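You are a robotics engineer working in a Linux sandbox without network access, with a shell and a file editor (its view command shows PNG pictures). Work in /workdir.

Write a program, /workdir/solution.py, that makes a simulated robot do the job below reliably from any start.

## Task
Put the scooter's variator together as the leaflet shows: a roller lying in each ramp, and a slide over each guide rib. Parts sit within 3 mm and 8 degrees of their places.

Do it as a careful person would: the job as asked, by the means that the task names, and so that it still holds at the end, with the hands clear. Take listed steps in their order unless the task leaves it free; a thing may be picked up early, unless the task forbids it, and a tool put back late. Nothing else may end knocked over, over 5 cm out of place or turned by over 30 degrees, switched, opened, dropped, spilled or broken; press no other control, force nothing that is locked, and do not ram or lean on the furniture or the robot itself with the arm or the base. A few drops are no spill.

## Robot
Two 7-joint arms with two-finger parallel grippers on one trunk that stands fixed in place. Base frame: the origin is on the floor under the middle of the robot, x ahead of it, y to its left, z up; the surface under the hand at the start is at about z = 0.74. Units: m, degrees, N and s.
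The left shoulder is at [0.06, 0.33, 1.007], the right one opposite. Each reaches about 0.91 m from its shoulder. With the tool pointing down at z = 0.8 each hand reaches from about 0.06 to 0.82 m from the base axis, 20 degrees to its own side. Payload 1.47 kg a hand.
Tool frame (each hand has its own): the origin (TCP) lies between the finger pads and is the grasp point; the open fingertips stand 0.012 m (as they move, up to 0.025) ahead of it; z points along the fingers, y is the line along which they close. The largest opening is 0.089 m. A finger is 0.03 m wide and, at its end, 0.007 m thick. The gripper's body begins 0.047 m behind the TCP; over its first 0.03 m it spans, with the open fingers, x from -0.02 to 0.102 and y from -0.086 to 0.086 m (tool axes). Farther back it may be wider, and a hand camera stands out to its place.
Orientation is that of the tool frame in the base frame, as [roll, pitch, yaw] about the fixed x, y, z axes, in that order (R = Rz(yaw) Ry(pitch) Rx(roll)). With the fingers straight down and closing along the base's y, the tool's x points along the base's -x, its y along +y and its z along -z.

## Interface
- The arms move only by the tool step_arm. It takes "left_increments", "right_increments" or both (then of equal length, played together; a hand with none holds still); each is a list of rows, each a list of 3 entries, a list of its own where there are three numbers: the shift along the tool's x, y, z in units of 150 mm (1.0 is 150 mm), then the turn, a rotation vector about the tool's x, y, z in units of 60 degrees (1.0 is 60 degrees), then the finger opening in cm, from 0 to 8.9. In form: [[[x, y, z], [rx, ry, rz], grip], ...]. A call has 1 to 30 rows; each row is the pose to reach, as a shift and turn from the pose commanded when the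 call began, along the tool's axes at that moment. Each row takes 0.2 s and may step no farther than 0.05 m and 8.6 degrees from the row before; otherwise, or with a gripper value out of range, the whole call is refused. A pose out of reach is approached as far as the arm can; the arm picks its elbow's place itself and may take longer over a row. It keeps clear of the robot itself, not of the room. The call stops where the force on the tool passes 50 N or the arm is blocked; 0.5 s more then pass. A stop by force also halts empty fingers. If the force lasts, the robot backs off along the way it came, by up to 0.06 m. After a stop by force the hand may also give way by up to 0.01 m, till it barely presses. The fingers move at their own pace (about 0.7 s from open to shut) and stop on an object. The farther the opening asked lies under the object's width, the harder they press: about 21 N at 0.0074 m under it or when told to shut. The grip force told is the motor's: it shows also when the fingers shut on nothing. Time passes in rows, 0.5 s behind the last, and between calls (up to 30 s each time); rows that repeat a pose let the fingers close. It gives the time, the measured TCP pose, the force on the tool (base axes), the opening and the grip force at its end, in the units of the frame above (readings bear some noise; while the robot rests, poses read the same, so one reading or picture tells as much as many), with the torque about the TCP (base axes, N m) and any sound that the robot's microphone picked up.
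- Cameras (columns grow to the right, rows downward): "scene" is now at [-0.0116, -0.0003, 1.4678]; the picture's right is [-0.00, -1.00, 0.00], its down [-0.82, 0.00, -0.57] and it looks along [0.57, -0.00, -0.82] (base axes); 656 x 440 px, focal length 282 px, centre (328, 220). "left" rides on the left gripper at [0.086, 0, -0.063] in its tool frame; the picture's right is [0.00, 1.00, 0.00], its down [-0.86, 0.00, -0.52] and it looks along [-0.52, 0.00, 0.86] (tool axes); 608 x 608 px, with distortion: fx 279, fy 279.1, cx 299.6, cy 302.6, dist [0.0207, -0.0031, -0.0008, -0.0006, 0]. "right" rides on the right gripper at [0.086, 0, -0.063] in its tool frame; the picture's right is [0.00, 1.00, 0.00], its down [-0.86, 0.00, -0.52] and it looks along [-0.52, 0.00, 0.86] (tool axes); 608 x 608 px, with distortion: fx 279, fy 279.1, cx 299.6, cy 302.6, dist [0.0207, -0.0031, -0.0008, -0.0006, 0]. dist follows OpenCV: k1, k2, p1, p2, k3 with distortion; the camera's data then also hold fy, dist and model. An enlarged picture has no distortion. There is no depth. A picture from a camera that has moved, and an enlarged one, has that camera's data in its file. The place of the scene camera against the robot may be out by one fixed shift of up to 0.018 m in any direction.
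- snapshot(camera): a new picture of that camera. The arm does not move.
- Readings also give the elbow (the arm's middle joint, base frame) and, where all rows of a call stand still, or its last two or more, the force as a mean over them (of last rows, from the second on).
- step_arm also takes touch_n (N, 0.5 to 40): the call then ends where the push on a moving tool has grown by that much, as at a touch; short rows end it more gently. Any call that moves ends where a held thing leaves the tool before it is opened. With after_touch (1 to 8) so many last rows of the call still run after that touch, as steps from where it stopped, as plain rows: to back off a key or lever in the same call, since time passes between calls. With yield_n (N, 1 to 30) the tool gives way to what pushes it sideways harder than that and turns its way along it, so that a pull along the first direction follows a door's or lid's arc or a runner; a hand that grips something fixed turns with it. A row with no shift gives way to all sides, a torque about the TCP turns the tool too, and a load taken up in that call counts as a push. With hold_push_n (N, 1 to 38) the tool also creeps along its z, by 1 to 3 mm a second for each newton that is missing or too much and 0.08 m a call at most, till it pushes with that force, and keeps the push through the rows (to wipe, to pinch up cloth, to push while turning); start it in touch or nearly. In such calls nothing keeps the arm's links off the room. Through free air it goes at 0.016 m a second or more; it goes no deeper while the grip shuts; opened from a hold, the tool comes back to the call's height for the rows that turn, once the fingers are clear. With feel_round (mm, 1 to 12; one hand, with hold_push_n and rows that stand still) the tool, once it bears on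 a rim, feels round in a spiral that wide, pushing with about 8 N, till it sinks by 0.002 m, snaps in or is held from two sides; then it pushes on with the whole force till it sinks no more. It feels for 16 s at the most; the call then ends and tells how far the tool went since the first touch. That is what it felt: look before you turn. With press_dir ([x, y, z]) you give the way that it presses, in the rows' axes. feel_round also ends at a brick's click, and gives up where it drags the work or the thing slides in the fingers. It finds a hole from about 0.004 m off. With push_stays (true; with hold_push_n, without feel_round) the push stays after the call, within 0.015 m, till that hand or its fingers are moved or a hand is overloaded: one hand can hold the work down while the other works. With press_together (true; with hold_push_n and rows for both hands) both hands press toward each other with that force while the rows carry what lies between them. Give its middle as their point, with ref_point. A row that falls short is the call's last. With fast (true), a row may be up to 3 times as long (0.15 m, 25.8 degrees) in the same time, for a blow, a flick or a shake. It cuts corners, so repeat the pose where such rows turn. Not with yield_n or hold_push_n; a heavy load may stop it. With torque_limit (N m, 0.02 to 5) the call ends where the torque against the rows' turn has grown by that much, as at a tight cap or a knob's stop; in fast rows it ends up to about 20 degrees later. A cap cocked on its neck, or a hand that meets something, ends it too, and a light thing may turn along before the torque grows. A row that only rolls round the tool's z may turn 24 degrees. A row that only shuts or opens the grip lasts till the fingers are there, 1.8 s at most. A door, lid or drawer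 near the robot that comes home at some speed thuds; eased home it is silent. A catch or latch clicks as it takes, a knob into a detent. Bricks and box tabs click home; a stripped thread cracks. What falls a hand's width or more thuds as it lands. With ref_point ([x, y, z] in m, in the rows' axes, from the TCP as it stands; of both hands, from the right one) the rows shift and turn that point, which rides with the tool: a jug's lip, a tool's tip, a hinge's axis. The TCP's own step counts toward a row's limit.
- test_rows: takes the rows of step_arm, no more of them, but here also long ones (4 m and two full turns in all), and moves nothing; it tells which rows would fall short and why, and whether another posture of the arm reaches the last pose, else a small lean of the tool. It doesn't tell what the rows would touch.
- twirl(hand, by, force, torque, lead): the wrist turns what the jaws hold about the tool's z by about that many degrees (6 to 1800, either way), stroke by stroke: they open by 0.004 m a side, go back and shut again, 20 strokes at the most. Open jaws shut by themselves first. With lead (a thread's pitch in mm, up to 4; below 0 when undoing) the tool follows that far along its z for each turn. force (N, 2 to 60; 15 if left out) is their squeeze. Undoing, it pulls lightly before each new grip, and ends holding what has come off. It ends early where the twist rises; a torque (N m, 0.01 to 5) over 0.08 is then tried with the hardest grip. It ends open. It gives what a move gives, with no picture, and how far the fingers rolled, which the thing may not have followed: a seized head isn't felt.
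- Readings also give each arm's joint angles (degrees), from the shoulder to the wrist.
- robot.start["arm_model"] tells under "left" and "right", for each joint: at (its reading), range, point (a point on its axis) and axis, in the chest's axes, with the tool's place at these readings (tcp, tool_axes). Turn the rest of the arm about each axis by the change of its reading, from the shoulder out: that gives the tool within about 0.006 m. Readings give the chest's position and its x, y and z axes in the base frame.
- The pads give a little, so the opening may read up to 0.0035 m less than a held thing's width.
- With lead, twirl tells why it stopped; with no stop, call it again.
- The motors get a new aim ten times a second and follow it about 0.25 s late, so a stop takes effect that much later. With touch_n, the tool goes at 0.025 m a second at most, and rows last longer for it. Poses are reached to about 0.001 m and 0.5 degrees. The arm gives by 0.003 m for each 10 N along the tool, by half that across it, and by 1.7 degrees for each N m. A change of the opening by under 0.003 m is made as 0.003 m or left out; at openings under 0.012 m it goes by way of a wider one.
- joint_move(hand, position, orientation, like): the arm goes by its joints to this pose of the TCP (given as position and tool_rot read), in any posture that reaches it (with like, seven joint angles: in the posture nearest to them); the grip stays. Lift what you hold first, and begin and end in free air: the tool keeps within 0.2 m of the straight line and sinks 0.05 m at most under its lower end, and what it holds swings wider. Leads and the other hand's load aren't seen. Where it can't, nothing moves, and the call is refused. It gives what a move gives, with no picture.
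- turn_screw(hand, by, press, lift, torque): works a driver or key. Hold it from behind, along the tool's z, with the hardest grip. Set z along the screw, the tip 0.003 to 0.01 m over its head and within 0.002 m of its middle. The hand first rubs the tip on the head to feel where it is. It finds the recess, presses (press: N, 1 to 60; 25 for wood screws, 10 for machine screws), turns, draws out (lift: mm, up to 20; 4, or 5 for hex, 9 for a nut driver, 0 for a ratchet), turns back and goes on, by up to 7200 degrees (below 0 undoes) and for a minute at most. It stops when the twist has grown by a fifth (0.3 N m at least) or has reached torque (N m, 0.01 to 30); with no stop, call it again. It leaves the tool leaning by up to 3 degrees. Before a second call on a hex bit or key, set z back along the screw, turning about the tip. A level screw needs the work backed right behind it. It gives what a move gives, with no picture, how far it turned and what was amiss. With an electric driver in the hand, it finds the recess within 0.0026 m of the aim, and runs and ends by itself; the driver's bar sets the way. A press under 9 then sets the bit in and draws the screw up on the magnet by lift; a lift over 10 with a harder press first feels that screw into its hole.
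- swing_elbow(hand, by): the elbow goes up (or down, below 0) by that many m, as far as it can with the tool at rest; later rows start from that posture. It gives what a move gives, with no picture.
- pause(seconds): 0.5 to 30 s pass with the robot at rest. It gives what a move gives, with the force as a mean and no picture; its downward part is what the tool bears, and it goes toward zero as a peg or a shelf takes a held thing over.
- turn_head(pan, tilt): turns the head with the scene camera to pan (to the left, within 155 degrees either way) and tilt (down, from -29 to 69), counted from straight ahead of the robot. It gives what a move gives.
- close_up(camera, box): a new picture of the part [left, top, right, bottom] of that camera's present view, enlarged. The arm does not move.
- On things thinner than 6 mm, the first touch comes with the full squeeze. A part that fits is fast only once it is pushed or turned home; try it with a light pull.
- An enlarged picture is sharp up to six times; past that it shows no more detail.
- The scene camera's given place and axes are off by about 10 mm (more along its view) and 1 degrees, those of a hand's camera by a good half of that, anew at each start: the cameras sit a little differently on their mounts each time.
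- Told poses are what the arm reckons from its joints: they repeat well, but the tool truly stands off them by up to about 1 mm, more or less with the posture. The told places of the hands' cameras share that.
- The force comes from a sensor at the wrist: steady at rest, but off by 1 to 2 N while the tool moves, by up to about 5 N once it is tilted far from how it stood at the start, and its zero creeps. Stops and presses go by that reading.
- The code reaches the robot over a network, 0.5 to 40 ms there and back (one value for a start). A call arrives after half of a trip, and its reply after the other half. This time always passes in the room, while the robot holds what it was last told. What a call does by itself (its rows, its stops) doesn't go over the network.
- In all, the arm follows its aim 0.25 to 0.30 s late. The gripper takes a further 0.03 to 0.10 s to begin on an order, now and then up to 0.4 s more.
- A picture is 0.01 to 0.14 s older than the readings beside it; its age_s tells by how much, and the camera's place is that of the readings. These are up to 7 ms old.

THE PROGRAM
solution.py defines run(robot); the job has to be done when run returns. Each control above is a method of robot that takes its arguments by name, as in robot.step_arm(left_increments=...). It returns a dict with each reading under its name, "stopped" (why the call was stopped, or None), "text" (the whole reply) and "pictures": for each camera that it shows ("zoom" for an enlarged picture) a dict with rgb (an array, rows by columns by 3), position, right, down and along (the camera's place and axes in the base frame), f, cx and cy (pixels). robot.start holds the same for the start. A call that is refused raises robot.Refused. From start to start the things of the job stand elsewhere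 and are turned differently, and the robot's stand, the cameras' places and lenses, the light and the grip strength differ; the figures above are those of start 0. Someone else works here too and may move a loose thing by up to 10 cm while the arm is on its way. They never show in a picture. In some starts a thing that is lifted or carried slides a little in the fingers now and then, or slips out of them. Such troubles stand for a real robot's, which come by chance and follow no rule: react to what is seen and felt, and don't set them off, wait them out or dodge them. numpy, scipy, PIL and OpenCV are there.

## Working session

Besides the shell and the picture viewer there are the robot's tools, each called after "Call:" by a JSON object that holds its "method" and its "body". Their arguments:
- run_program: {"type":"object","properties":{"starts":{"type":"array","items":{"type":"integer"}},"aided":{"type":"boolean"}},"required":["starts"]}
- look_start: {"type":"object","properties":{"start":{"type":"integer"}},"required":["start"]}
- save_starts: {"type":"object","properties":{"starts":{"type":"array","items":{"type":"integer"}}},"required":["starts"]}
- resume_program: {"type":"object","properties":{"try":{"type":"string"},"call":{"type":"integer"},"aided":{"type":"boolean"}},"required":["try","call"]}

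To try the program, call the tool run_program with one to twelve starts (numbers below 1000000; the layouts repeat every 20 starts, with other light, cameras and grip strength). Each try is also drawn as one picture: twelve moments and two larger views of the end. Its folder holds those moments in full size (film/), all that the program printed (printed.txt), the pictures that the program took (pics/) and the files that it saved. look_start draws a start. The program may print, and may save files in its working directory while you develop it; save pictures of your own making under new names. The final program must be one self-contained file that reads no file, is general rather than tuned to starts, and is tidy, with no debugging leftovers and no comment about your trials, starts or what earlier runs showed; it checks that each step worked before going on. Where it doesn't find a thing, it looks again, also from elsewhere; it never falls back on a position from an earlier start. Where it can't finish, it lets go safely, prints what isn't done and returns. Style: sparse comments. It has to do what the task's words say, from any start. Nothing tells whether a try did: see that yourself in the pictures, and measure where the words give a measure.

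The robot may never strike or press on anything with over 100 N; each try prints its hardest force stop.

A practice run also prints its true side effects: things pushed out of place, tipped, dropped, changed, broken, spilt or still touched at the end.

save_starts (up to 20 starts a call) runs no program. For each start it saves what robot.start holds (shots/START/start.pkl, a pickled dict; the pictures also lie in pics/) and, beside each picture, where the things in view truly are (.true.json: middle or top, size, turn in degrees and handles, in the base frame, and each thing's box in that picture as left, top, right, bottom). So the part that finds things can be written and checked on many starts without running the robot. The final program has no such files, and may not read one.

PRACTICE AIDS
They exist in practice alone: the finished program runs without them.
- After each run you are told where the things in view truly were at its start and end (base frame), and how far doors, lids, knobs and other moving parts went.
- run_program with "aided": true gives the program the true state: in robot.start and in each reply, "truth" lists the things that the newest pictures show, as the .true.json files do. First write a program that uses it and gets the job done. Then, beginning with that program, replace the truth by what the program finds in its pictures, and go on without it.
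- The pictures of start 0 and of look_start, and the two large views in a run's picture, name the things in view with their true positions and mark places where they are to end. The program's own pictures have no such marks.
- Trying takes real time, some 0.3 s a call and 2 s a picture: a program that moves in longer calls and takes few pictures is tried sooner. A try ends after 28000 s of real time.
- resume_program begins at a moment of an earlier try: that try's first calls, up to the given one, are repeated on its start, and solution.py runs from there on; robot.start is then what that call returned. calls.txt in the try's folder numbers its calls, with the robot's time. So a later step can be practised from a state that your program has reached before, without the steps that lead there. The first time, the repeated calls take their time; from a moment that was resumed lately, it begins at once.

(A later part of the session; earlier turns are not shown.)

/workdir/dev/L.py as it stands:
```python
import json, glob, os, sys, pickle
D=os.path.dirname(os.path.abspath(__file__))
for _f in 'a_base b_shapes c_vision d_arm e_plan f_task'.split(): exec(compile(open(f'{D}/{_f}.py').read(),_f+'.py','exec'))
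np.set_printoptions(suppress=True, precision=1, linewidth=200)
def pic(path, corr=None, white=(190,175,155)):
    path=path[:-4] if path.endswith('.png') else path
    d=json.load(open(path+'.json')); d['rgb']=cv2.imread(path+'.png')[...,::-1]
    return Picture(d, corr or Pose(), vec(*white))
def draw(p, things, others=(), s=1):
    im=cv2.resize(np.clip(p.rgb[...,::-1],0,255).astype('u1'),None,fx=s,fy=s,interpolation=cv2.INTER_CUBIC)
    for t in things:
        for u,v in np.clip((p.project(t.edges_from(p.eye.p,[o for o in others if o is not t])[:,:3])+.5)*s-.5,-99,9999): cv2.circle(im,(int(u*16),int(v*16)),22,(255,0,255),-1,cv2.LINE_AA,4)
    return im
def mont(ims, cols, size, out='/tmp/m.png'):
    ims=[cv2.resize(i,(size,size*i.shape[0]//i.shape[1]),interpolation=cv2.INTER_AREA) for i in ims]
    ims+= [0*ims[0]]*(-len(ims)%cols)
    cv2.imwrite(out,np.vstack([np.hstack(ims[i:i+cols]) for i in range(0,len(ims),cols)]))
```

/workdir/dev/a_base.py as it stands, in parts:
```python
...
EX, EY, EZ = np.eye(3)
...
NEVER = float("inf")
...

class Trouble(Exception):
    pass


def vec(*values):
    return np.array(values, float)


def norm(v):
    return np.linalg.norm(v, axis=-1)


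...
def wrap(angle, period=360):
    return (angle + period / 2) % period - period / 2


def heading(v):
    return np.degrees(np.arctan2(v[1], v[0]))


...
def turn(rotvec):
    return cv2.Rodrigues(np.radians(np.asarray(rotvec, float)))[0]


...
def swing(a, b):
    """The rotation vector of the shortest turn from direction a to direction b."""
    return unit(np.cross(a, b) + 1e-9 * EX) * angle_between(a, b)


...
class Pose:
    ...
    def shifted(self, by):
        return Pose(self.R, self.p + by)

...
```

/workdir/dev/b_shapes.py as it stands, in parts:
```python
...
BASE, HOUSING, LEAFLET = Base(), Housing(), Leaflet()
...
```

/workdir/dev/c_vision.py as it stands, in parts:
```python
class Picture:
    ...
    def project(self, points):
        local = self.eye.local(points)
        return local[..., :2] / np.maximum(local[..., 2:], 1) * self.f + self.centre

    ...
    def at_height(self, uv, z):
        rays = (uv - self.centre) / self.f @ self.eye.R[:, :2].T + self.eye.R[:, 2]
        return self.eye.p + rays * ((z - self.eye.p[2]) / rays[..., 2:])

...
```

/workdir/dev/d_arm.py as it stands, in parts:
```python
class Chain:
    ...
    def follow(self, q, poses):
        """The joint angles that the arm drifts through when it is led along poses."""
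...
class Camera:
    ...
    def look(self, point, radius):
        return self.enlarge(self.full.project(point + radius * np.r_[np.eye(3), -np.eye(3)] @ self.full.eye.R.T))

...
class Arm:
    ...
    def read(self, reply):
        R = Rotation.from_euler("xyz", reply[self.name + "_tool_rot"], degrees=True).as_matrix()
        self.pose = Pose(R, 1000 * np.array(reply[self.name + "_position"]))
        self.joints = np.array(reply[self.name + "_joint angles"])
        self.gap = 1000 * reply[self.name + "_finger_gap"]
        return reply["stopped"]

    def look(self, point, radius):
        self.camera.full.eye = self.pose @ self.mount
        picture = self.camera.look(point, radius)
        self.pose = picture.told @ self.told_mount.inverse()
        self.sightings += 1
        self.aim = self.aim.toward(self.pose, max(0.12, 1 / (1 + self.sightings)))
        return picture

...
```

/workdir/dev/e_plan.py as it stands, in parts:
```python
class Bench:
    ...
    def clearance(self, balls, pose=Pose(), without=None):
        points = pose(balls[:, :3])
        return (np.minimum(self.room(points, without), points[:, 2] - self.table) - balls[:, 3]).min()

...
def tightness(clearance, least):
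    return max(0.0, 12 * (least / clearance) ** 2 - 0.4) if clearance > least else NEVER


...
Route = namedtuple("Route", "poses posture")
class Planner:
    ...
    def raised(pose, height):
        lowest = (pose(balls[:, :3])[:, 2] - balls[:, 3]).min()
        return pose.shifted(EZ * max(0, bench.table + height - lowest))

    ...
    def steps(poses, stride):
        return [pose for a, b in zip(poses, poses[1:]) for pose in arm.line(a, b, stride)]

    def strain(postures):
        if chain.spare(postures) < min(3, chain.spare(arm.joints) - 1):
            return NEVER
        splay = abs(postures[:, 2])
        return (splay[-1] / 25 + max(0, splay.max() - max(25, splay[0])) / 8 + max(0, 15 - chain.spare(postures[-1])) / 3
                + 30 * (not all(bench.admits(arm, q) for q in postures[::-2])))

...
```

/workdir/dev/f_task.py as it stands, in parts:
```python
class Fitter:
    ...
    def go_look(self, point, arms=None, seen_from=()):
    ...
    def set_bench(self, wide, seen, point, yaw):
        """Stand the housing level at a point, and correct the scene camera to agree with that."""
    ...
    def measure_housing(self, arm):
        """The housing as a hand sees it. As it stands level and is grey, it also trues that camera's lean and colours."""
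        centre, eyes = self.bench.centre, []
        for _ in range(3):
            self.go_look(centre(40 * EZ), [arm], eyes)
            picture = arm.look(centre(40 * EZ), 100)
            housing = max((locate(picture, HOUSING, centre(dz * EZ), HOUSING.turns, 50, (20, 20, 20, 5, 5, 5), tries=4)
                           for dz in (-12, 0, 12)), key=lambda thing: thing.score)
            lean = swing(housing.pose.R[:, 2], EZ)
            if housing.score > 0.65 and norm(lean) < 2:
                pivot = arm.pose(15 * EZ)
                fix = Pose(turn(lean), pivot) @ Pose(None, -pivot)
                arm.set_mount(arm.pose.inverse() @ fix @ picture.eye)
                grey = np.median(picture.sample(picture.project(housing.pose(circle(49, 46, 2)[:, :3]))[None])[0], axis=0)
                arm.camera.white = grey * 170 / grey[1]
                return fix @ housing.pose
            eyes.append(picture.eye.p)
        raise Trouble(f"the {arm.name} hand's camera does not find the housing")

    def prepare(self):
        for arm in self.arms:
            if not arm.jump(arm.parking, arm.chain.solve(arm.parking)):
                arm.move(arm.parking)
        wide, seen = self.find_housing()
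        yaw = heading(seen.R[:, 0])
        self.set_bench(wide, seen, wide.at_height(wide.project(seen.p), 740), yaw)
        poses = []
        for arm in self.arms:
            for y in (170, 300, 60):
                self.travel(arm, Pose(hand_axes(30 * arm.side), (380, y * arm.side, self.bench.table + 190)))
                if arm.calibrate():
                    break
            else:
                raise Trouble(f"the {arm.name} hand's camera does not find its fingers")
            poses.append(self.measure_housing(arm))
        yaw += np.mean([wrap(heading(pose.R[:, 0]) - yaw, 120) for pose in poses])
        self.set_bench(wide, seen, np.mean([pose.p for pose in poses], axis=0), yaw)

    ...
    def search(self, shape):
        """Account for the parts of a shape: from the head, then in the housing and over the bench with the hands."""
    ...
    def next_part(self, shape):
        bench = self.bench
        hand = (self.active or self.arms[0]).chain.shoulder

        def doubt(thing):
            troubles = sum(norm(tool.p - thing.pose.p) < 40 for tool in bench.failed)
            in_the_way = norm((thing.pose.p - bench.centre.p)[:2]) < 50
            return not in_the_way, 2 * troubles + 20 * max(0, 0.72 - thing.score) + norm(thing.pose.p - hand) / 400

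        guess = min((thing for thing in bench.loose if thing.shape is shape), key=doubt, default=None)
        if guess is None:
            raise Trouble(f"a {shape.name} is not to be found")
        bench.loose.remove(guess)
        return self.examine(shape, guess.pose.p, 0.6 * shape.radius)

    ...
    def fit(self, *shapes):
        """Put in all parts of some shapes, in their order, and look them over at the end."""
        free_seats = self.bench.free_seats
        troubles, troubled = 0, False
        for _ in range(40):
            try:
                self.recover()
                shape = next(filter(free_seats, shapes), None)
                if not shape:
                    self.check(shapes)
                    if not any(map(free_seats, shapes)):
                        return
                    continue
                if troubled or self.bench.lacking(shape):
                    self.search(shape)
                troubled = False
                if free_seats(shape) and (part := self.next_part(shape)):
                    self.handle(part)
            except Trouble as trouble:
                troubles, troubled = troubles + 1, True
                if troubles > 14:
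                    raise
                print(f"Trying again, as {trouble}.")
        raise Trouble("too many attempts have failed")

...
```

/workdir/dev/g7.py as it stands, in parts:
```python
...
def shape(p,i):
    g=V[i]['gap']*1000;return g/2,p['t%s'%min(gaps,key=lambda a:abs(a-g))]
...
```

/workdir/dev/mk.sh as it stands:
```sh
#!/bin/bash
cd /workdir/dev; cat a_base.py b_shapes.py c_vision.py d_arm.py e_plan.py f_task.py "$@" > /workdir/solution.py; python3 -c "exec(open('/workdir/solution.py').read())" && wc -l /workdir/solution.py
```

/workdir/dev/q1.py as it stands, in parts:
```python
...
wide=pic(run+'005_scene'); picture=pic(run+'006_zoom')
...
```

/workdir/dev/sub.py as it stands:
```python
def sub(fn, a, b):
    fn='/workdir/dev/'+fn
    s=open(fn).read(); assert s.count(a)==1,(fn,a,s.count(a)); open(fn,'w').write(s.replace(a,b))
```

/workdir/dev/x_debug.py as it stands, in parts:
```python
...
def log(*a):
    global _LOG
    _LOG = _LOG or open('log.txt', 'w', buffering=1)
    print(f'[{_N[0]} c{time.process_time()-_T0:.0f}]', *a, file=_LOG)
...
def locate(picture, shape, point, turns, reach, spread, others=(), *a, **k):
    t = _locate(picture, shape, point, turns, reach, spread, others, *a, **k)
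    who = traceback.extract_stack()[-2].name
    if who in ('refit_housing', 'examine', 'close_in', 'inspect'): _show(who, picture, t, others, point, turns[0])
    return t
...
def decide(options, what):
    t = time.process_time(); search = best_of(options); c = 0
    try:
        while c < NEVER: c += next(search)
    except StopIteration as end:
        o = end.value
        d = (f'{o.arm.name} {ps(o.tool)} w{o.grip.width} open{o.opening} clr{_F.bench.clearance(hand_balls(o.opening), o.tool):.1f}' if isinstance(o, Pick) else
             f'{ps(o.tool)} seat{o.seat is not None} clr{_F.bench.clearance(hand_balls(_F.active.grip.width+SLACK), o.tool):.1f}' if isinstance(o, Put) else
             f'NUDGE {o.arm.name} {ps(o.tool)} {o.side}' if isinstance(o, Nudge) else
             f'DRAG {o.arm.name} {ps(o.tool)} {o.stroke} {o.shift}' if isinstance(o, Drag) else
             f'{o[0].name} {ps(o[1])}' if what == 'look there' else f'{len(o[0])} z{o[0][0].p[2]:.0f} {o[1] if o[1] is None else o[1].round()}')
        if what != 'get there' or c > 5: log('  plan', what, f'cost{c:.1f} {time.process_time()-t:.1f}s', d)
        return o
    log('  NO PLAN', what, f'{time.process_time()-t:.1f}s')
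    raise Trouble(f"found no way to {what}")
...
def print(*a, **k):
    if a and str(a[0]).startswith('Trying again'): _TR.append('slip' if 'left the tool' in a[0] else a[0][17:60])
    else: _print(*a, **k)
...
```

```bash
cd /workdir/dev; cat e_plan.py
```

```text
class Bench:
    """What stands where on the bench."""
    CELL, AREA = 6, 480

    def __init__(self, housing):
        self.centre = housing
        self.table = housing.p[2]
        self.housing = Thing(HOUSING, housing)
        self.fixtures, self.loose, self.seated = [], [], {}
        self.failed, self.refuted = [], []
        self.overview, self.explained = None, []
        self.corner = housing.p - vec(330, 720, 0)
        self.clutter = np.full((1, 1, 1), 999.0)
        self.spots = np.zeros((0, 3))

    def known(self):
        parts = [Thing(shape, self.housing.pose @ pose) for (shape, _), pose in self.seated.items()]
        return [self.housing] + parts + self.fixtures

    def obstacles(self, without=None):
        return self.known() + [thing for thing in self.loose if thing.score > SURE and thing is not without]

    def free_seats(self, shape):
        return {k: self.housing.pose @ seat for k, seat in enumerate(shape.seats) if (shape, k) not in self.seated}

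    def lacking(self, shape):
        return sum(thing.shape is shape and thing.score > SURE for thing in self.loose) < len(self.free_seats(shape))

    def wanted(self):
        return [shape for shape in (ROLLER, SLIDE, PLATE, SLEEVE) if self.free_seats(shape)]

    def looks_in_vain(self, shape, point):
        return [eye for sought, place, eye in self.refuted if sought is shape and norm(place - point) < 20]

    def candidates(self, picture, others=()):
        """The wanted parts that a picture shows in the job's area; less sure where a close look has found none."""
        things = [thing for thing in on_bench(picture, self.wanted(), self.table, [*self.known(), *others])
                  if norm(thing.pose.p - self.centre.p) < self.AREA]
        for thing in things:
            thing.score -= 0.04 * len(self.looks_in_vain(thing.shape, thing.pose.p))
        return sorted(things, key=lambda thing: -thing.score)

    def note(self, thing):
        """Enter a part that was seen, as seated or as loose."""
        shape, body = thing.shape, thing.pose(thing.shape.edges[:, :3])
        self.loose = [other for other in self.loose if other.distance(body).min() > -3.5
                      and (other.shape is not shape or norm(other.pose.p - thing.pose.p) > shape.radius)]
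        seats = [k for k, seat in enumerate(shape.seats) if thing.sits_at(self.housing.pose @ seat, 2.2)]
        if seats:
            self.seated[shape, seats[0]] = self.housing.pose.inverse() @ thing.pose
        else:
            self.loose.append(thing)
            if self.to_clutter(body).min() < 8:
                self.map_clutter(self.overview, self.explained + [thing])
        self.loose = [other for other in self.loose if other.shape in self.wanted()]

    def to_clutter(self, points):
        return ndimage.map_coordinates(self.clutter, ((points - self.corner) / self.CELL).T, order=1, mode="nearest")

    def room(self, points, without=None):
        """The distance from each point to the nearest thing that stands on the table."""
        room = self.to_clutter(points)
        for thing in self.obstacles(without):
            near = norm(points - thing.pose.p) < thing.shape.radius + 85
            if near.any():
                room[near] = np.minimum(room[near], thing.distance(points[near]))
        return room

    def clearance(self, balls, pose=Pose(), without=None):
        points = pose(balls[:, :3])
        return (np.minimum(self.room(points, without), points[:, 2] - self.table) - balls[:, 3]).min()

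    def admits(self, arm, q):
        balls = arm.chain.balls(q)
        return self.clearance(balls) > 0 and balls[0, 0] > 130

    def blame(self, pose):
        return 5 * sum(pose.near(other, 7, 20) for other in self.failed)

    def find_fixtures(self, picture):
        """Find the leaflet, the base and the boards. The leaflet's paper sets the picture's white."""
        middle = self.centre.p
        leaflet = max((locate(picture, LEAFLET, middle + (150, y, 2), LEAFLET.turns, 100, (20, 20, 0.5, 0.3, 2, 5), tries=4)
                       for y in (-120, 0, 120)), key=lambda thing: thing.score)
        paper = picture.project(leaflet.pose(np.mgrid[20:280:10, -190:190:10, :1].T[0]))
        picture.white = np.percentile(picture.sample(paper), 70, axis=(0, 1))
        level = (0.1, 0.05, 0.05, 5)
        base = locate(picture, BASE, middle, spun([0 * EZ], 3, 180), 3, (0.3, 0.3) + level, [self.housing], 2)
        self.fixtures = [Thing(Leaflet(4), leaflet.pose), Thing(BASE, Pose(base.pose.R, middle))]
        grid = middle + np.mgrid[-280:280:4, -520:520:4, :1].T[0]
        wood = picture.marks(is_wood(*picture.colours()), grid + 9 * EZ)
        labels, count = ndimage.label(ndimage.binary_opening(wood, np.ones((7, 7))))
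        for area in (grid[labels == label + 1] for label in range(count)):
            if len(area) > 750:
                board = max((locate(picture, shape, area.mean(0), spun([0 * EZ], 3), 40, (9, 9) + level, tries=4)
                             for shape in BOARDS), key=lambda thing: thing.score)
                self.fixtures += [board] * bool(board.score > 0.5)

    def map_clutter(self, picture, explained):
        """Whatever is neither mat nor explained counts as standing as high as the picture allows; the back as a wall."""
        self.overview, self.explained = picture, explained
        mat = is_mat(*picture.colours())
        strange = ~mat & ~picture.covered(explained, self.table, 9)
        strange = ndimage.binary_opening(strange, np.ones((3, 3)))
        grid = self.corner + self.CELL * np.moveaxis(np.indices((125, 240, 45), np.float32), 0, -1)
        on_mat = picture.marks(ndimage.binary_erosion(mat, iterations=2), grid[:, :, 0])
        blocked = np.logical_and.accumulate(picture.marks(strange, grid), axis=2)
        blocked &= np.logical_or.accumulate(on_mat, axis=0)[..., None]
        blocked |= grid[..., 0] > self.centre.p[0] + 315
        self.clutter = self.CELL * (ndimage.distance_transform_edt(~blocked) - 0.5)
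        inland = (np.cumsum(on_mat, axis=0) > 70 / self.CELL) & (norm(grid[:, :, 0] - self.centre.p) < self.AREA - 50)
        self.spots = grid[::3, ::3, 0][(on_mat & inland)[::3, ::3]]

    def free_spots(self, arm, without=None):
        """Roomy places on the mat within an arm's reach, each with a cost."""
        spots = self.spots[between(norm((self.spots - arm.chain.shoulder)[:, :2]), 320, 650) < 0]
        costs = sum((enough / np.clip(self.room(spots + z * EZ, without), 1, 1.4 * enough)) ** 2
                    for z, enough in ((5, 50), (160, 100))).tolist()
        chosen = []
        for cost, spot in sorted(zip(costs, spots), key=lambda pair: pair[0]):
            if cost < 8 and len(chosen) < 10 and all(norm(spot - other) > 65 for _, other in chosen):
                chosen.append((cost - min(costs), spot))
        return chosen


# An option is a generator that yields its costs one by one and returns its plan.
def best_of(options):
    heap, paid = [(0.0, k, option) for k, option in enumerate(options)], 0.0
    while heap:
        cost, k, option = heapq.heappop(heap)
        if cost > paid:
            yield cost - paid
            paid = cost
        try:
            cost += next(option)
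        except StopIteration as end:
            return end.value
        if cost < NEVER:
            heapq.heappush(heap, (cost, k, option))
    yield NEVER


def decide(options, what):
    search = best_of(options)
    try:
        while next(search) < NEVER:
            pass
    except StopIteration as end:
        return end.value
    raise Trouble(f"found no way to {what}")


def lean_cost(up):
    """The cost of the hand's lean, from the upward direction in the tool's axes."""
    x, y, z = up.T
    tilt = np.degrees(np.arctan2(x, -z))
    cost = np.interp(tilt, (-33, 0, 45, 64), (1.4, 0, 1.2, 3.5)) + 8 * y ** 2
    return np.where((between(tilt, -33, 64) < 0) & (abs(y) < 0.55), cost, NEVER)


def tightness(clearance, least):
    return max(0.0, 12 * (least / clearance) ** 2 - 0.4) if clearance > least else NEVER


def approach(pose):
    """The most upward direction along the faces of the fingers."""
    return unit(EZ - pose.R[2, 1] * pose.R[:, 1])


Way = namedtuple("Way", "cost R seat")
Pick = namedtuple("Pick", "arm tool held opening grip")
Put = namedtuple("Put", "tool hover seat leeway")
Drag = namedtuple("Drag", "arm tool stroke shift")
Nudge = namedtuple("Nudge", "arm tool side")
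Route = namedtuple("Route", "poses posture")


class Planner:
    """Chooses how to take one part and where to let go of it: at its seat, or on the mat for a better grip."""
    REGRIP, DRAG = 14, 28

    def __init__(self, bench, shape, part=None):
        self.bench, self.shape, self.part = bench, shape, part
        body = np.vstack([0.8 * shape.edges[:, :3], shape.edges[:, :3]])
        self.seats = [seat for seat in bench.free_seats(shape).values()
                      if all(other.distance(seat(body) + z * EZ).min() > 0
                             for other in bench.loose if other is not part for z in (0, 10))]
        self.to_seats = [Way(0, seat.R @ same, seat) for seat in self.seats for same in shape.symmetries]
        self.to_mat = [Way(self.REGRIP * (1 + quarters), turn(swing(up, EZ)), None) for up, quarters in shape.rests]
        self.spots = lru_cache(lambda arm: bench.free_spots(arm, part))

    def ways_down(self, R, grip):
        """The turns in which a part that has the turn R in the hand can be put down; on the mat it may still lean."""
        leans = [(abs(angle) / 6, turn(grip.axis * angle)) for angle in (0, -15, 15)]
        ways = [Way(way.cost + cost, way.R @ lean, None) for way in self.to_mat for cost, lean in leans]
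        ways += self.to_seats * (grip.seats and self.shape is not ROLLER)
        costs = lean_cost(np.array([way.R[2] for way in ways]) @ R.T)
        ways = [Way(way.cost + cost, way.R, way.seat) for way, cost in zip(ways, costs) if cost < NEVER]
        return ways + [Way(0, None, seat) for seat in self.seats] * (grip.seats and self.shape is ROLLER)

    def reach(self, arm, tool, start):
        q = arm.chain.posture(tool)
        yield NEVER if q is None else abs(q[6] - start[6]) / 300 + max(0, 25 - arm.chain.spare(q)) / 8
        yield max(0, q[0] - 62) / 6
        yield NEVER if arm.chain.posture(tool.shifted(60 * EZ)) is None or not self.bench.admits(arm, q) else 0
        return q

    def puts(self, arm, grip, held, ways, origin, start):
        shape, bench = self.shape, self.bench
        balls = np.r_[hand_balls(grip.width), hand_balls(grip.width + SLACK)]

        def at(cost, tool, rise, seat, leeway):
            hover, way_there = tool.shifted(rise), norm((tool.p - origin.p)[:2])
            yield cost + (max(0, way_there + 25 - norm((bench.centre.p - origin.p)[:2])) / 100 if seat else way_there / 400)
            yield min(bench.blame(hover), 8 if seat else NEVER) + 0.3 * (arm.held is not None and not hover.near(origin, 5, 8))
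            clearance = bench.clearance(balls, tool, self.part)
            yield tightness(clearance - shape.berth, 0.3) if seat else tightness(clearance, 0.8)
            yield from self.reach(arm, tool, start)
            return Put(tool, hover, seat, leeway)

        def in_ramp(seat, hand):
            out, up, _ = hand(held.p)
            lift = max(0, 0.7 * max(out, 0) - up)
            yield (out - 1.5) ** 2 / 3 + 0.4 * max(0, up - 4.5) ** 2 if -1.6 < out < 6 else NEVER
            return (yield from at(0, (seat @ hand).shifted(lift * EZ), 23 * EZ, seat, 2))

        def by(way):
            yield way.cost
            if way.R is None:
                return (yield from best_of(in_ramp(way.seat, hand) for hand in shape.hands))
            tool = Pose(way.R) @ held.inverse()
            tips = tool(balls[balls[:, 3] == 0, :3])[:, 2].min()
            if way.seat:
                height = bench.housing.pose.local(way.seat.p)[2]
                drop = max(0, shape.lowest_tip - height - tips)
                cost = drop / 4 if drop < min(22, shape.leeway) else NEVER
                rise = max(8, shape.hover - height - drop) * EZ + shape.slant * way.seat.R[:, 0]
                return (yield from at(cost, tool.shifted(way.seat.p + drop * EZ), rise, way.seat, max(2, shape.leeway - drop)))
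            height = -(shape.edges[:, :3] @ way.R[2]).min()
            drop = max(0, 2.5 - height - tips)
            yield drop * (1 + drop / 4)
            return (yield from best_of(at(cost, Pose(R, (*spot[:2], bench.table + height + drop)) @ tool, 25 * EZ, None, 4)
                                       for cost, spot in self.spots(arm) for R in ROUND[:24]))

        return map(by, ways)

    def picks(self, arms, active):
        part, shape, bench = self.part, self.shape, self.bench

        def with_offset(arm, grip, pose, R, aside, bite, ways, q):
            patch, tip = grip.patch @ R, fingertip(grip.width)
            origin = vec(patch[:, 0].mean() + aside, 0, patch[:, 2].min() + bite + 1 - tip)
            x, _, z = (patch - origin).T
            depth = np.minimum(14 - abs(x), tip - 1 - z).max()
            yield (aside / 10) ** 2 + 0.25 * (shape.bite - depth) ** 2 if depth > 2.7 else NEVER
            held = Pose(R, R @ origin).inverse()
            tool = pose @ held.inverse()
            yield bench.blame(tool)
            shut = bench.clearance(hand_balls(grip.width), tool, part)
            yield tightness(shut, 0.8)
            clearance, opening = max((min(5, shut, bench.clearance(hand_balls(opening), tool)), opening)
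                                     for opening in grip.width + vec(5, 8, 12))
            yield tightness(clearance, 0.8) - tightness(shut, 0.8)
            yield 4 * (arm.chain.posture(tool.shifted(85 * EZ)) is None)
            yield from best_of(self.puts(arm, grip, held, ways, tool, q))
            return Pick(arm, tool, held, opening, grip)

        def with_turn(arm, grip, pose, R):
            yield lean_cost(pose.R[2] @ R) + (arm is not active)
            ways = self.ways_down(R.T, grip)
            least = min((way.cost for way in ways), default=NEVER)
            yield least - self.REGRIP * (not grip.seats)
            q = yield from self.reach(arm, pose @ Pose(R, -25 * R[:, 2]), arm.joints)
            ways = [Way(way.cost - least, way.R, way.seat) for way in ways]
            return (yield from best_of(with_offset(arm, grip, pose, R, aside, shape.bite + more, ways, q)
                                       for aside in range(-12, 13, 3) for more in (3, 0, -1.2, -2.4, -3.6)))

        def leans(grip):
            """A part is taken as it lies; a small one may also be squared or tipped by the closing fingers."""
            axis = part.pose.R @ grip.axis
            square = swing(axis, axis * (1, 1, 0))
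            yield 0, 0 * EZ
            if shape in (ROLLER, SLIDE):
                yield norm(square) / 10 if 4 < norm(square) < 42 else NEVER, square
                yield from ((20, angle * unit(np.cross(axis, EZ))) for angle in (-12, 12) if grip.seats)

        def with_grip(grip, cost, lean):
            yield self.REGRIP * (not grip.seats) + cost
            pose, R = Pose(turn(lean) @ part.pose.R, part.pose.p), turn(swing(EY, grip.axis))
            return (yield from best_of(with_turn(arm, grip, pose, R @ turn(EY * a)) for arm in arms for a in range(0, 360, 15)))

        return [with_grip(grip, *lean) for grip in shape.grips for lean in leans(grip)]

    def drags(self, arms):
        """Options for drawing a hemmed-in part into the open under the shut fingertips; a lying cylinder rolls."""
        part, bench = self.part, self.bench
        body, axis = part.pose(self.shape.edges[:, :3]), part.pose.R[:, 2]
        top = vec(*part.pose.p[:2], body[:, 2].max())
        _, quarters = max(self.shape.rests, key=lambda rest: part.pose.R[2] @ rest[0])
        across = unit(np.cross(axis, EZ)) * (self.shape.symmetries is ROUND and abs(axis[2]) < 0.4)

        def with_hand(shift, arm, R, aside):
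            tool = Pose(R, top + aside * R[:, 0] + fingertip(0) * EZ)
            rolled = across * (across @ shift)
            x, y, _ = abs(tool.local(top - rolled))
            yield abs(aside) / 9 + bench.blame(tool) if x < 11 and y < 6 else NEVER
            yield tightness(min(bench.clearance(hand_balls(0), tool.shifted(by), part)
                                for by in np.linspace(0, shift + rolled, 6)), 0.8)
            yield from self.reach(arm, tool, arm.joints)
            return Drag(arm, tool, shift + rolled, shift)

        def by(shift):
            before, after = bench.room(top + [0 * shift, shift], part)
            yield self.DRAG + self.REGRIP * quarters + 150 / np.clip(after, 5, 35) + before / 2 - (after - before) / 10
            yield 5 * max(0, 1 - min(bench.room(body + 2 * EZ + by, part).min() for by in np.linspace(shift / 4, shift, 6)))
            return (yield from best_of(with_hand(shift, arm, hand_axes(yaw), aside)
                                       for arm in arms for yaw in range(0, 360, 15) for aside in (-9, -4, 0, 4, 9)))

        return [by(size * way) for size in (5, 12, 20, 30) for way in AROUND]

    def nudges(self, arms, active):
        """Options for righting a roller that is wedged aslant between the walls of a ramp."""
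        def with_hand(seat, arm, tool):
            out, up, along = self.part.pose.R[:, 2] @ seat.R
            yield 0 if norm(self.part.pose.p - seat.p) < 9 and abs(out) < 0.45 and abs(up) < 0.92 else NEVER
            yield self.bench.blame(tool) + (arm is not active) + abs(15 - angle_between(tool.R[:, 2], -EZ))
            yield from self.reach(arm, tool, arm.joints)
            return Nudge(arm, tool, np.sign(up * along) * seat.R[:, 2])

        return [with_hand(seat, arm, seat @ hand) for seat in self.seats for arm in arms for hand in self.shape.hands]


def viewpoints(bench, arm, point, extra, seen_from=()):
    """Options for poses from which an arm's camera looks at a point."""
    def option(yaw, tilt, distance):
        R = hand_axes(yaw, tilt)
        tool = Pose(R, point - R @ MOUNT(distance * EZ))
        eye = tool(MOUNT.p)
        yield extra + abs(tilt - 5) / 30 + (distance - 210) / 60 + 3 * sum(norm(eye - other) < 130 for other in seen_from)
        q = arm.chain.posture(tool)
        yield NEVER if q is None else abs(q[6] - arm.joints[6]) / 200 + max(0, 30 - arm.chain.spare(q)) / 10
        around = point + circle(12, 5, 8)[:, :3]
        yield 6 * np.any([thing.hides(around, eye) for thing in bench.known()], axis=0).mean() + bench.blame(tool)
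        yield 0 if bench.clearance(hand_balls(89), tool) > 22 and bench.admits(arm, q) else NEVER
        return arm, tool

    return [option(yaw, tilt, distance)
            for yaw in range(0, 360, 20) for tilt in (-20, 0, 15, 30, 50) for distance in (210, 250, 300)]


def routes(bench, arm, goal, lowest_jump):
    """Options for going up, across and down to a pose: along straight lines, or across by the joints."""
    chain, balls = arm.chain, hand_balls(round(max(arm.opening, arm.gap)))
    if arm.held:
        points = arm.held.pose(arm.held.shape.edges[::3, :3])
        balls = np.r_[balls, np.c_[points, np.zeros(len(points))]]

    def raised(pose, height):
        lowest = (pose(balls[:, :3])[:, 2] - balls[:, 3]).min()
        return pose.shifted(EZ * max(0, bench.table + height - lowest))

    def drawn_in(pose, by):
        out = (pose.p - chain.shoulder) * (1, 1, 0)
        return pose.shifted(-unit(out) * np.clip(norm(out) - 340, 0, by))

    def steps(poses, stride):
        return [pose for a, b in zip(poses, poses[1:]) for pose in arm.line(a, b, stride)]

    def strain(postures):
        if chain.spare(postures) < min(3, chain.spare(arm.joints) - 1):
            return NEVER
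        splay = abs(postures[:, 2])
        return (splay[-1] / 25 + max(0, splay.max() - max(25, splay[0])) / 8 + max(0, 15 - chain.spare(postures[-1])) / 3
                + 30 * (not all(bench.admits(arm, q) for q in postures[::-2])))

    def straight(height, way):
        yield height / 60 + way
        start, end = raised(arm.aim, height), raised(goal, height)
        inner = [drawn_in(pose, 170) for pose in (start, end)]
        upright = [Pose(turn(swing(pose.R[:, 2], -EZ)) @ pose.R, pose.p) for pose in inner]
        via = ([], [Pose(end.R, start.p)], [Pose(start.R, end.p)], inner, upright)[way]
        poses = [start] + [raised(pose, height) for pose in via] + [end]
        yield 3 * tightness(min(bench.clearance(balls, pose) for pose in steps(poses, 8)), 2.5)
        yield strain(chain.follow(arm.joints, steps([arm.aim] + poses + [goal], 20)))
        return Route(poses, None)

    def by_joints(height, inward):
        yield height / 100 + inward / 50 + (5 if arm.held else 1)
        start, end = (raised(pose, height) for pose in (arm.aim, goal))
        first, last = drawn_in(start, inward), drawn_in(end, inward)
        q = chain.posture(last)
        yield NEVER if q is None else 0
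        yield 10 * any(bench.clearance(balls, pose) < 2 for pose in steps([start, first], 15) + steps([last, end], 15))
        up = chain.follow(arm.joints, steps([arm.aim, start, first], 20))
        across = np.linspace(up[-1], q, int(abs(q - up[-1]).max() / 4) + 15)
        yield strain(np.r_[up, across, chain.follow(q, steps([last, end, goal], 20))])
        poses = [chain.forward(q)[0] for q in across]
        yield NEVER if min(pose.p[2] for pose in poses) < min(first.p[2], last.p[2]) - 40 else 0
        yield tightness(min(bench.clearance(balls, pose) for pose in poses), 8)
        return Route([start, first, last, end], q)

    return ([straight(height, way) for height in (40, 62, 85, 130, 200) for way in range(5)]
            + [by_joints(height, inward) for height in (100, 150, 220, 300) if height >= lowest_jump
               for inward in (0, 80, 200)])
```

```bash
cd /workdir; cat > slips.py <<'E'
import glob,re,sys,numpy as np
np.set_printoptions(suppress=True,precision=0,linewidth=200)
V=lambda l:[np.array(m.replace(',',' ').split(),float) for m in re.findall(r'\[([-\d. ,e]+)\]',l)]
n=0
for r in sorted(sum((glob.glob(f'runs/{k}_*') for k in sys.argv[1:]),[])):
    L=open(r+'/log.txt').read().splitlines(); n+=1
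    for i,l in enumerate(L):
        if 'plan take' in l: take=l; k0=int(l[1:].split()[0])
        if 'TROUBLE' in l and ('left the tool' in l or 'slipped' in l):
            kind=take.split('take a ')[1].split(' cost')[0]
            p=V(l)[1] if V(l) else None
            nm={'roller':'Roller','slide':'Slide','sleeve':'Sleeve','ramp plate':'Plate'}[kind]
            old=[V(x)[0] for x in L[:i] if nm+' [' in x and 'scan' not in x]
            new=[V(x)[0] for x in L[i:] if 'examine '+nm in x and float(re.search(r' s(\d\.\d+)',x)[1])>0.62]
            new=[q for q in new if min(np.linalg.norm(q-o) for o in old)>12]
            print(r[5:],kind,'calls after',int(l[1:].split()[0])-k0,'from',V(take)[0],'at',p,'found',new[0] if new else None, round(np.linalg.norm((new[0]-p)[:2])) if new and p is not None else '')
print(n)
E
python3 slips.py 025 026 030 031 032 034; python3 odd.py 034 | cut -c1-170 | grep -v start79 | head -60
```

```text
025_start26 roller calls after 6 from [705. 297. 775.] at [705. 296. 800.] found [703. 372. 748.] 76
025_start28 roller calls after 8 from [734.  12. 771.] at [722.  -4. 861.] found None 
026_start31 roller calls after 8 from [436.  77. 775.] at [451.  74. 861.] found None 
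026_start31 slide calls after 8 from [ 386. -159.  774.] at [492. -87. 858.] found [505.  30. 748.] 118
026_start33 ramp plate calls after 8 from [ 512. -240.  783.] at [ 511. -240.  867.] found None 
026_start34 ramp plate calls after 6 from [591.  -3. 782.] at [593.  -4. 808.] found None 
026_start42 roller calls after 8 from [587. 288. 786.] at [596.  97. 866.] found [713. 236. 748.] 182
030_start46 roller calls after 8 from [499. 245. 784.] at [580. 142. 861.] found [440.  84. 748.] 151
030_start46 roller calls after 8 from [440.  60. 775.] at [457.  61. 859.] found [703. 370. 747.] 395
030_start58 roller calls after 8 from [416. 129. 774.] at [608.  -2. 863.] found [697. 310. 748.] 324
030_start58 roller calls after 8 from [824. 194. 770.] at [492. 105. 810.] found [548. 120. 748.] 58
031_start40 roller calls after 8 from [364. 254. 771.] at [415. 154. 856.] found [350.  55. 748.] 119
031_start52 slide calls after 8 from [300. -35. 774.] at [410.  14. 859.] found [360.  -8. 748.] 54
032_start64 roller calls after 8 from [746. 268. 774.] at [737. 247. 858.] found None 
032_start64 slide calls after 8 from [ 617. -248.  774.] at [609. -34. 858.] found [622. -91. 755.] 58
032_start65 sleeve calls after 12 from [ 299. -344.  793.] at [ 300. -343.  878.] found None 
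032_start65 slide calls after 10 from [524.  35. 783.] at [525.  34. 861.] found None 
032_start66 ramp plate calls after 26 from [693. -16. 784.] at [590. -18. 836.] found [662. -42. 763.] 75
032_start70 slide calls after 8 from [ 438. -340.  774.] at [ 446. -102.  860.] found [400. -56. 746.] 65
032_start74 ramp plate calls after 6 from [591.  -4. 783.] at [592.  -4. 808.] found None 
034_start79 roller calls after 8 from [391. 261. 771.] at [434. 153. 858.] found None 
034_start85 roller calls after 8 from [570.  70. 774.] at [570.  71. 850.] found None 
034_start89 roller calls after 8 from [715. 422. 774.] at [629. 249. 906.] found [672. 394. 745.] 151
64
== 034_start67
[95 c64] plan take a roller cost20.1 6.8s right [503.9 95.2 776.8] yaw-2 tilt-0 roll-15 w18 open23.0 clr2.5
[106 c65] feel left0.6 err[ 0.5 -0.2 -0.1] F[-0.1, 0.1, 0.4] put a roller
[141 c71] inspect s0.78 c1.0 d [ 2.3 1. -2.8] [-0. -0. 0.]
== 034_start71
[40 c51] close_i s0.18 c0.0 d [2.3 0.4 0.1] [ 0. -0. 0.]
[40 c51] TROUBLE a sleeve is no longer where it was
[124 c88] confirm s0.56 c1.0 d [-0. -0.1 0. ] [-0.1 0.1 0.3]
[181 c100] confirm s0.65 c1.0 d [ 0. 0.2 -0. ] [-0.1 -0.2 -2.5]
== 034_start72
[134 c77] plan take a roller cost24.1 9.0s left [389.7 106.4 769.1] yaw-257 tilt-15 roll0 w18 open23.0 clr2.3
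[150 c79] examine Roller [599.9 338.1 747.9] up[0.0, 1.0, -0.01] yaw90 s0.93 c1.0 d [-7.2 -0.9 -1.7]
[195 c88] close_i s0.52 c1.0 d [-0. 0.1 0. ] [-0. -0. 0.8]
[200 c88] inspect s0.78 c1.0 d [ 0.4 -0.8 -1.1] [-2.7 -1. 3.2]
== 034_start73
[239 c81] plan take a slide cost17.3 1.8s right [384.7 -95.1 781.5] yaw-164 tilt0 roll0 w12.5 open17.5 clr2.3
[39 c47] examine Sleeve [520.5 -24.3 764.5] up[-0.0, 1.0, 0.03] yaw142 s0.50 c1.0 d [ -9.2 -1.5 -21.8]
[110 c66] inspect s0.80 c0.8 d [-0.9 1.2 -2.3] [-0. -0. -0.]
[127 c69] STOP stopped in row 8 (left hand): the held thing left the tool; the commanded pose is now the measured one
[127 c69] TROUBLE the left arm was stopped: stopped in row 8 (left hand): the held thing left the tool; the commanded pose is now the measured one [ 2
[128 c69] SOUND thud, thud
[142 c84] confirm s0.33 c0.0 d [-0.1 0.1 -0. ] [-0.4 -0.6 -0.3]
[142 c85] confirm s0.35 c0.0 d [-0. 0. 0.] [-0. 0. -0.]
[142 c85] confirm s0.43 c0.0 d [-0. 0.1 -0. ] [-0.5 0. -0.7]
[142 c85] scan_housing seated 4
[146 c86] confirm s0.14 c0.0 d [ 0. -0. 0.] [0.1 0.2 3. ]
[146 c86] confirm s0.05 c0.0 d [ 0. -0. 0.] [ 0. -0.1 0.5]
[146 c86] confirm s0.11 c0.0 d [ 0. 0. -0.] [-0.1 -0. 1.3]
[146 c86] scan_housing seated 4
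[208 c121] confirm s0.43 c0.0 d [-0. 0. -0.] [-0. 0. -0.2]
[208 c121] confirm s0.43 c0.0 d [-0. 0.1 -0. ] [-0.5 0. -1.2]
[208 c122] scan_housing seated 5
[212 c122] confirm s0.08 c0.0 d [-0. -0. -0.] [-0. 0. 0.8]
[212 c122] confirm s0.10 c0.0 d [ 0. 0.1 -0. ] [-0. -0. 0.5]
[212 c122] scan_housing seated 5
[273 c154] confirm s0.40 c0.0 d [-0. 0. 0.] [-0. 0. -0.1]
[273 c154] scan_housing seated 6
[277 c155] confirm s0.10 c0.0 d [0. 0. 0.] [-0.1 0.1 0. ]
[277 c155] scan_housing seated 6
[305 c173] TROUBLE a roller is not to be found
[315 c184] confirm s0.33 c0.0 d [0. 0. 0.] [-0. 0. -0.3]
== 034_start82
[98 c59] plan take a roller cost14.1 1.2s left [586.5 287.4 785.7] yaw-240 tilt-30 roll-0 w14 open19.0 clr1.0
[143 c67] inspect s0.43 c0.8 d [-0.1 0. 0.5] [-0. -0. 0.]
[172 c72] confirm s0.65 c1.0 d [ 0.1 -0. -0. ] [0. 0. 1.6]
[232 c83] plan take a slide cost36.0 0.7s right [ 699.2 -168.9 769.7] yaw-203 tilt45 roll-0 w12.5 open24.5 clr3.9
[250 c86] plan take a slide cost20.4 0.4s right [397.3 -30.6 770.8] yaw-75 tilt-30 roll0 w12.5 open24.5 clr3.8
== 034_start84
[100 c65] plan take a roller cost23.0 7.1s left [685. 4.3 775.9] yaw-206 tilt-0 roll-0 w18 open23.0 clr1.2
== 034_start85
[140 c73] STOP stopped in row 3 (left hand): the held thing left the tool; the commanded pose is now the measured one
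[140 c73] TROUBLE the left arm was stopped: stopped in row 3 (left hand): the held thing left the tool; the commanded pose is now the measured one [ 1
[236 c107] plan take a slide cost35.1 4.4s right [ 523.6 -110.5 780.4] yaw-255 tilt-15 roll12 w17.7 open22.7 clr0.9
[243 c107] inspect s0.38 c0.6 d [-0.7 2.1 -1.2] [-2.3 -0.6 0.5]
[243 c108] inspect s0.87 c0.5 d [ 1. 0.7 -0.6] [ 3.4 -10.8 -0.7]
== 034_start86
[38 c24] TROUBLE the right hand's camera does not find the housing
== 034_start89
[63 c53] close_i s0.00 c0.0 d [0. 0. 0.] [-86.4 29.5 29.5]
[63 c53] TROUBLE a roller is no longer where it was
```

View /workdir/runs/034_start79/pics/005_scene.png

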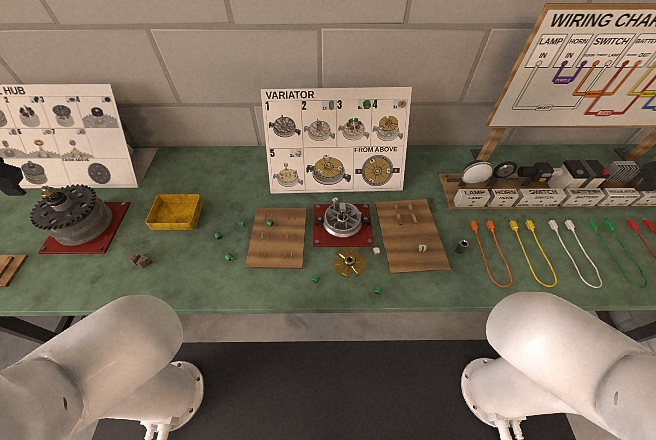

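```bash
cd /workdir/dev; mkdir -p old2; cp [a-f]_*.py old2/; cat > ed1.py <<'E'
from sub import sub
sub('f_task.py','''        self.set_bench(wide, seen, wide.at_height(wide.project(seen.p), 740), yaw)''','''        self.set_bench(wide, seen, (*seen.p[:2], 740), yaw)''')
sub('f_task.py','''        yaw += np.mean([wrap(heading(pose.R[:, 0]) - yaw, 120) for pose in poses])
        self.set_bench(wide, seen, np.mean([pose.p for pose in poses], axis=0), yaw)''','''            yaw += np.mean([wrap(heading(pose.R[:, 0]) - yaw, 120) for pose in poses])
            self.set_bench(wide, seen, np.mean([pose.p for pose in poses], axis=0), yaw)''')
sub('f_task.py','''        for _ in range(3):
            self.go_look(centre(40 * EZ), [arm], eyes)
            picture = arm.look(centre(40 * EZ), 100)
            housing = max((locate(picture, HOUSING, centre(dz * EZ), HOUSING.turns, 50, (20, 20, 20, 5, 5, 5), tries=4)''','''        for reach in (50, 80, 80, 110, 50):
            self.go_look(centre(40 * EZ), [arm], eyes)
            picture = arm.look(centre(40 * EZ), reach + 50)
            housing = max((locate(picture, HOUSING, centre(dz * EZ), HOUSING.turns, reach, (20, 20, 20, 5, 5, 5), tries=4)''')
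sub('a_base.py','''class Trouble(Exception):
    pass
''','''class Trouble(Exception):
    weight = 1


class Lost(Trouble):
    weight = 4
''')
sub('f_task.py','''raise Trouble(f"a {shape.name} is not to be found")''','''raise Lost(f"a {shape.name} is not to be found")''')
sub('f_task.py','''                troubles, troubled = troubles + 1, True
                if troubles > 14:''','''                troubles, troubled = troubles + trouble.weight, True
                if troubles > 18:''')
sub('e_plan.py','''    def straight(height, way):
''','''    def through(poses):
        yield 3 * tightness(min(bench.clearance(balls, pose) for pose in steps(poses, 8)), 2.5)
        yield strain(chain.follow(arm.joints, steps([arm.aim] + poses + [goal], 20)))
        return Route(poses, None)

    def low_at_first(height):
        """A part stays low till it nears the housing, so that it does not bounce far if it slips."""
        yield height / 60 - 0.6 if arm.held else NEVER
        line = arm.line(raised(arm.aim, height), raised(goal, height), 5)
        away = [norm((pose(arm.held.pose.p) - bench.centre.p)[:2]) - arm.held.shape.radius for pose in line]
        foot, top = (np.argmax(np.less(away, distance)) for distance in (125, 95))
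        yield 0 if foot > 0 else NEVER
        return (yield from through([raised(arm.aim, 40), line[foot].shifted((40 - height) * EZ), line[top], line[-1]]))

    def straight(height, way):
''')
sub('e_plan.py','''        poses = [start] + [raised(pose, height) for pose in via] + [end]
        yield 3 * tightness(min(bench.clearance(balls, pose) for pose in steps(poses, 8)), 2.5)
        yield strain(chain.follow(arm.joints, steps([arm.aim] + poses + [goal], 20)))
        return Route(poses, None)
''','''        return (yield from through([start] + [raised(pose, height) for pose in via] + [end]))
''')
sub('e_plan.py','''    return ([straight(height, way) for height in (40, 62, 85, 130, 200) for way in range(5)]
''','''    return ([low_at_first(height) for height in (62, 85)]
            + [straight(height, way) for height in (40, 62, 85, 130, 200) for way in range(5)]
''')
sub('x_debug.py','''if what != 'get there' or c > 5:''','''if what != 'get there' or c > 5 or _F.active.held:''')
E
python3 ed1.py; cat > q3.py <<'E'
from L import *
import time
run='../runs/034_start86/pics/'
cl=Pose(turn(vec(-.4,.5,0)),(-4,-.1,-1.7)); cr=Pose(turn(vec(.6,.3,-.2)),(3.8,-1.2,-5.4))
for f,c in (('020',cl),('023',cl),('041',cr),('044',cr),('050',cr)):
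    p=pic(run+f+'_zoom',c)
    for reach in (50,80,110):
        t=time.time()
        h=max((locate(p,HOUSING,vec(699,67,740+dz),HOUSING.turns,reach,(20,20,20,5,5,5),tries=4) for dz in (-12,0,12)),key=lambda t:t.score)
        print(f,reach,round(h.score,2),h.pose.p,swing(h.pose.R[:,2],EZ),round(time.time()-t,1))
E
python3 q3.py; cat mk.sh; ./mk.sh x_debug.py; cat ../odd.py
```

```text
020 50 0.17 [689.7  53.3 751.7] [-0.5 -2.7  0. ] 2.3
020 80 0.17 [689.7  53.3 751.7] [-0.5 -2.7  0. ] 2.2
020 110 0.3 [849.4  87.2 750.6] [ 1.7 -0.9  0. ] 2.8
023 50 0.86 [636.8  64.1 737.7] [-0.   0.1  0. ] 2.9
023 80 0.87 [636.8  64.1 737.7] [-0.   0.1  0. ] 2.9
023 110 0.87 [636.8  64.1 737.7] [-0.   0.1  0. ] 3.0
041 50 0.18 [700.9  50.4 729.9] [-0.3  0.1  0. ] 2.0
041 80 0.76 [637.9  65.8 737.8] [-0.3  0.7  0. ] 3.3
041 110 0.76 [637.9  65.8 737.8] [-0.3  0.7  0. ] 3.1
044 50 0.2 [646.3  62.2 732. ] [-0.6 -9.6  0. ] 2.5
044 80 0.2 [646.3  62.2 732. ] [-0.6 -9.6  0. ] 2.7
044 110 0.2 [646.3  62.2 732. ] [-0.6 -9.6  0. ] 2.9
050 50 0.16 [708.4  80.6 726. ] [-1.3  0.7  0. ] 2.4
050 80 0.4 [639.6  61.8 739.5] [2.2 2.4 0. ] 3.1
050 110 0.72 [636.7  64.8 738.3] [0.5 0.1 0. ] 3.5
#!/bin/bash
cd /workdir/dev; cat a_base.py b_shapes.py c_vision.py d_arm.py e_plan.py f_task.py "$@" > /workdir/solution.py; python3 -c "exec(open('/workdir/solution.py').read())" && wc -l /workdir/solution.py
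1892 /workdir/solution.py
import sys,re,glob
# print unusual log lines
for d in sorted(sum((glob.glob(f'/workdir/runs/{a}*') for a in sys.argv[1:]),[])):
    print('==',d.split('/')[-1]); n=0; last=''
    for l in open(d+'/log.txt'):
        l=re.sub(' +',' ',l.rstrip()); show=False
        if 'plan take' in l or 'plan put' in l: last=' '.join(l.split()[3:6])
        if re.search('FAULT|TROUBLE|REFUSED|SOUND|LOOSE|NO PLAN|Traceback|scan_h',l): show=True
        if 'STOP' in l and 'as much as was asked' not in l: show=True
        m=re.search(r'(feel|set_opening).*F\[(.*?)\]',l)
        if m and (sum(float(v)**2 for v in m[2].split(','))>16 or 'feel' in l and 'left0.0' not in l): show=True; l=l.split(' q[')[0]+' '+last
        m=re.search(r'plan (take.*|get there) cost([\d.]+)',l)
        if m and float(m[2])>13: show=True
        m=re.search(r'(inspect|close_i|refit_h|confirm|examine).* s(0\.\d\d) (c\d\.\d)? ?d \[(.*?)\]( \[(.*?)\])?',l)
        if m and (float(m[2])<.66 or (m[3] and float(m[3][1:])<.7 and m[1] in 'confirm examine') or sum(float(v)**2 for v in m[4].split())>(25 if m[1]=='examine' else 7) or m[6] and m[1]!='confirm' and sum(float(v)**2 for v in m[6].split())>12): show=True
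        if show:
            n+=1
            if n<=25: print(l[:150])
```

```bash
cd /workdir/dev; python3 - <<'E'
from sub import sub
sub('e_plan.py','yield 0 if foot > 0 else NEVER','yield 0 if top > foot > 0 else NEVER')
E
./mk.sh x_debug.py
```

```text
1892 /workdir/solution.py
```

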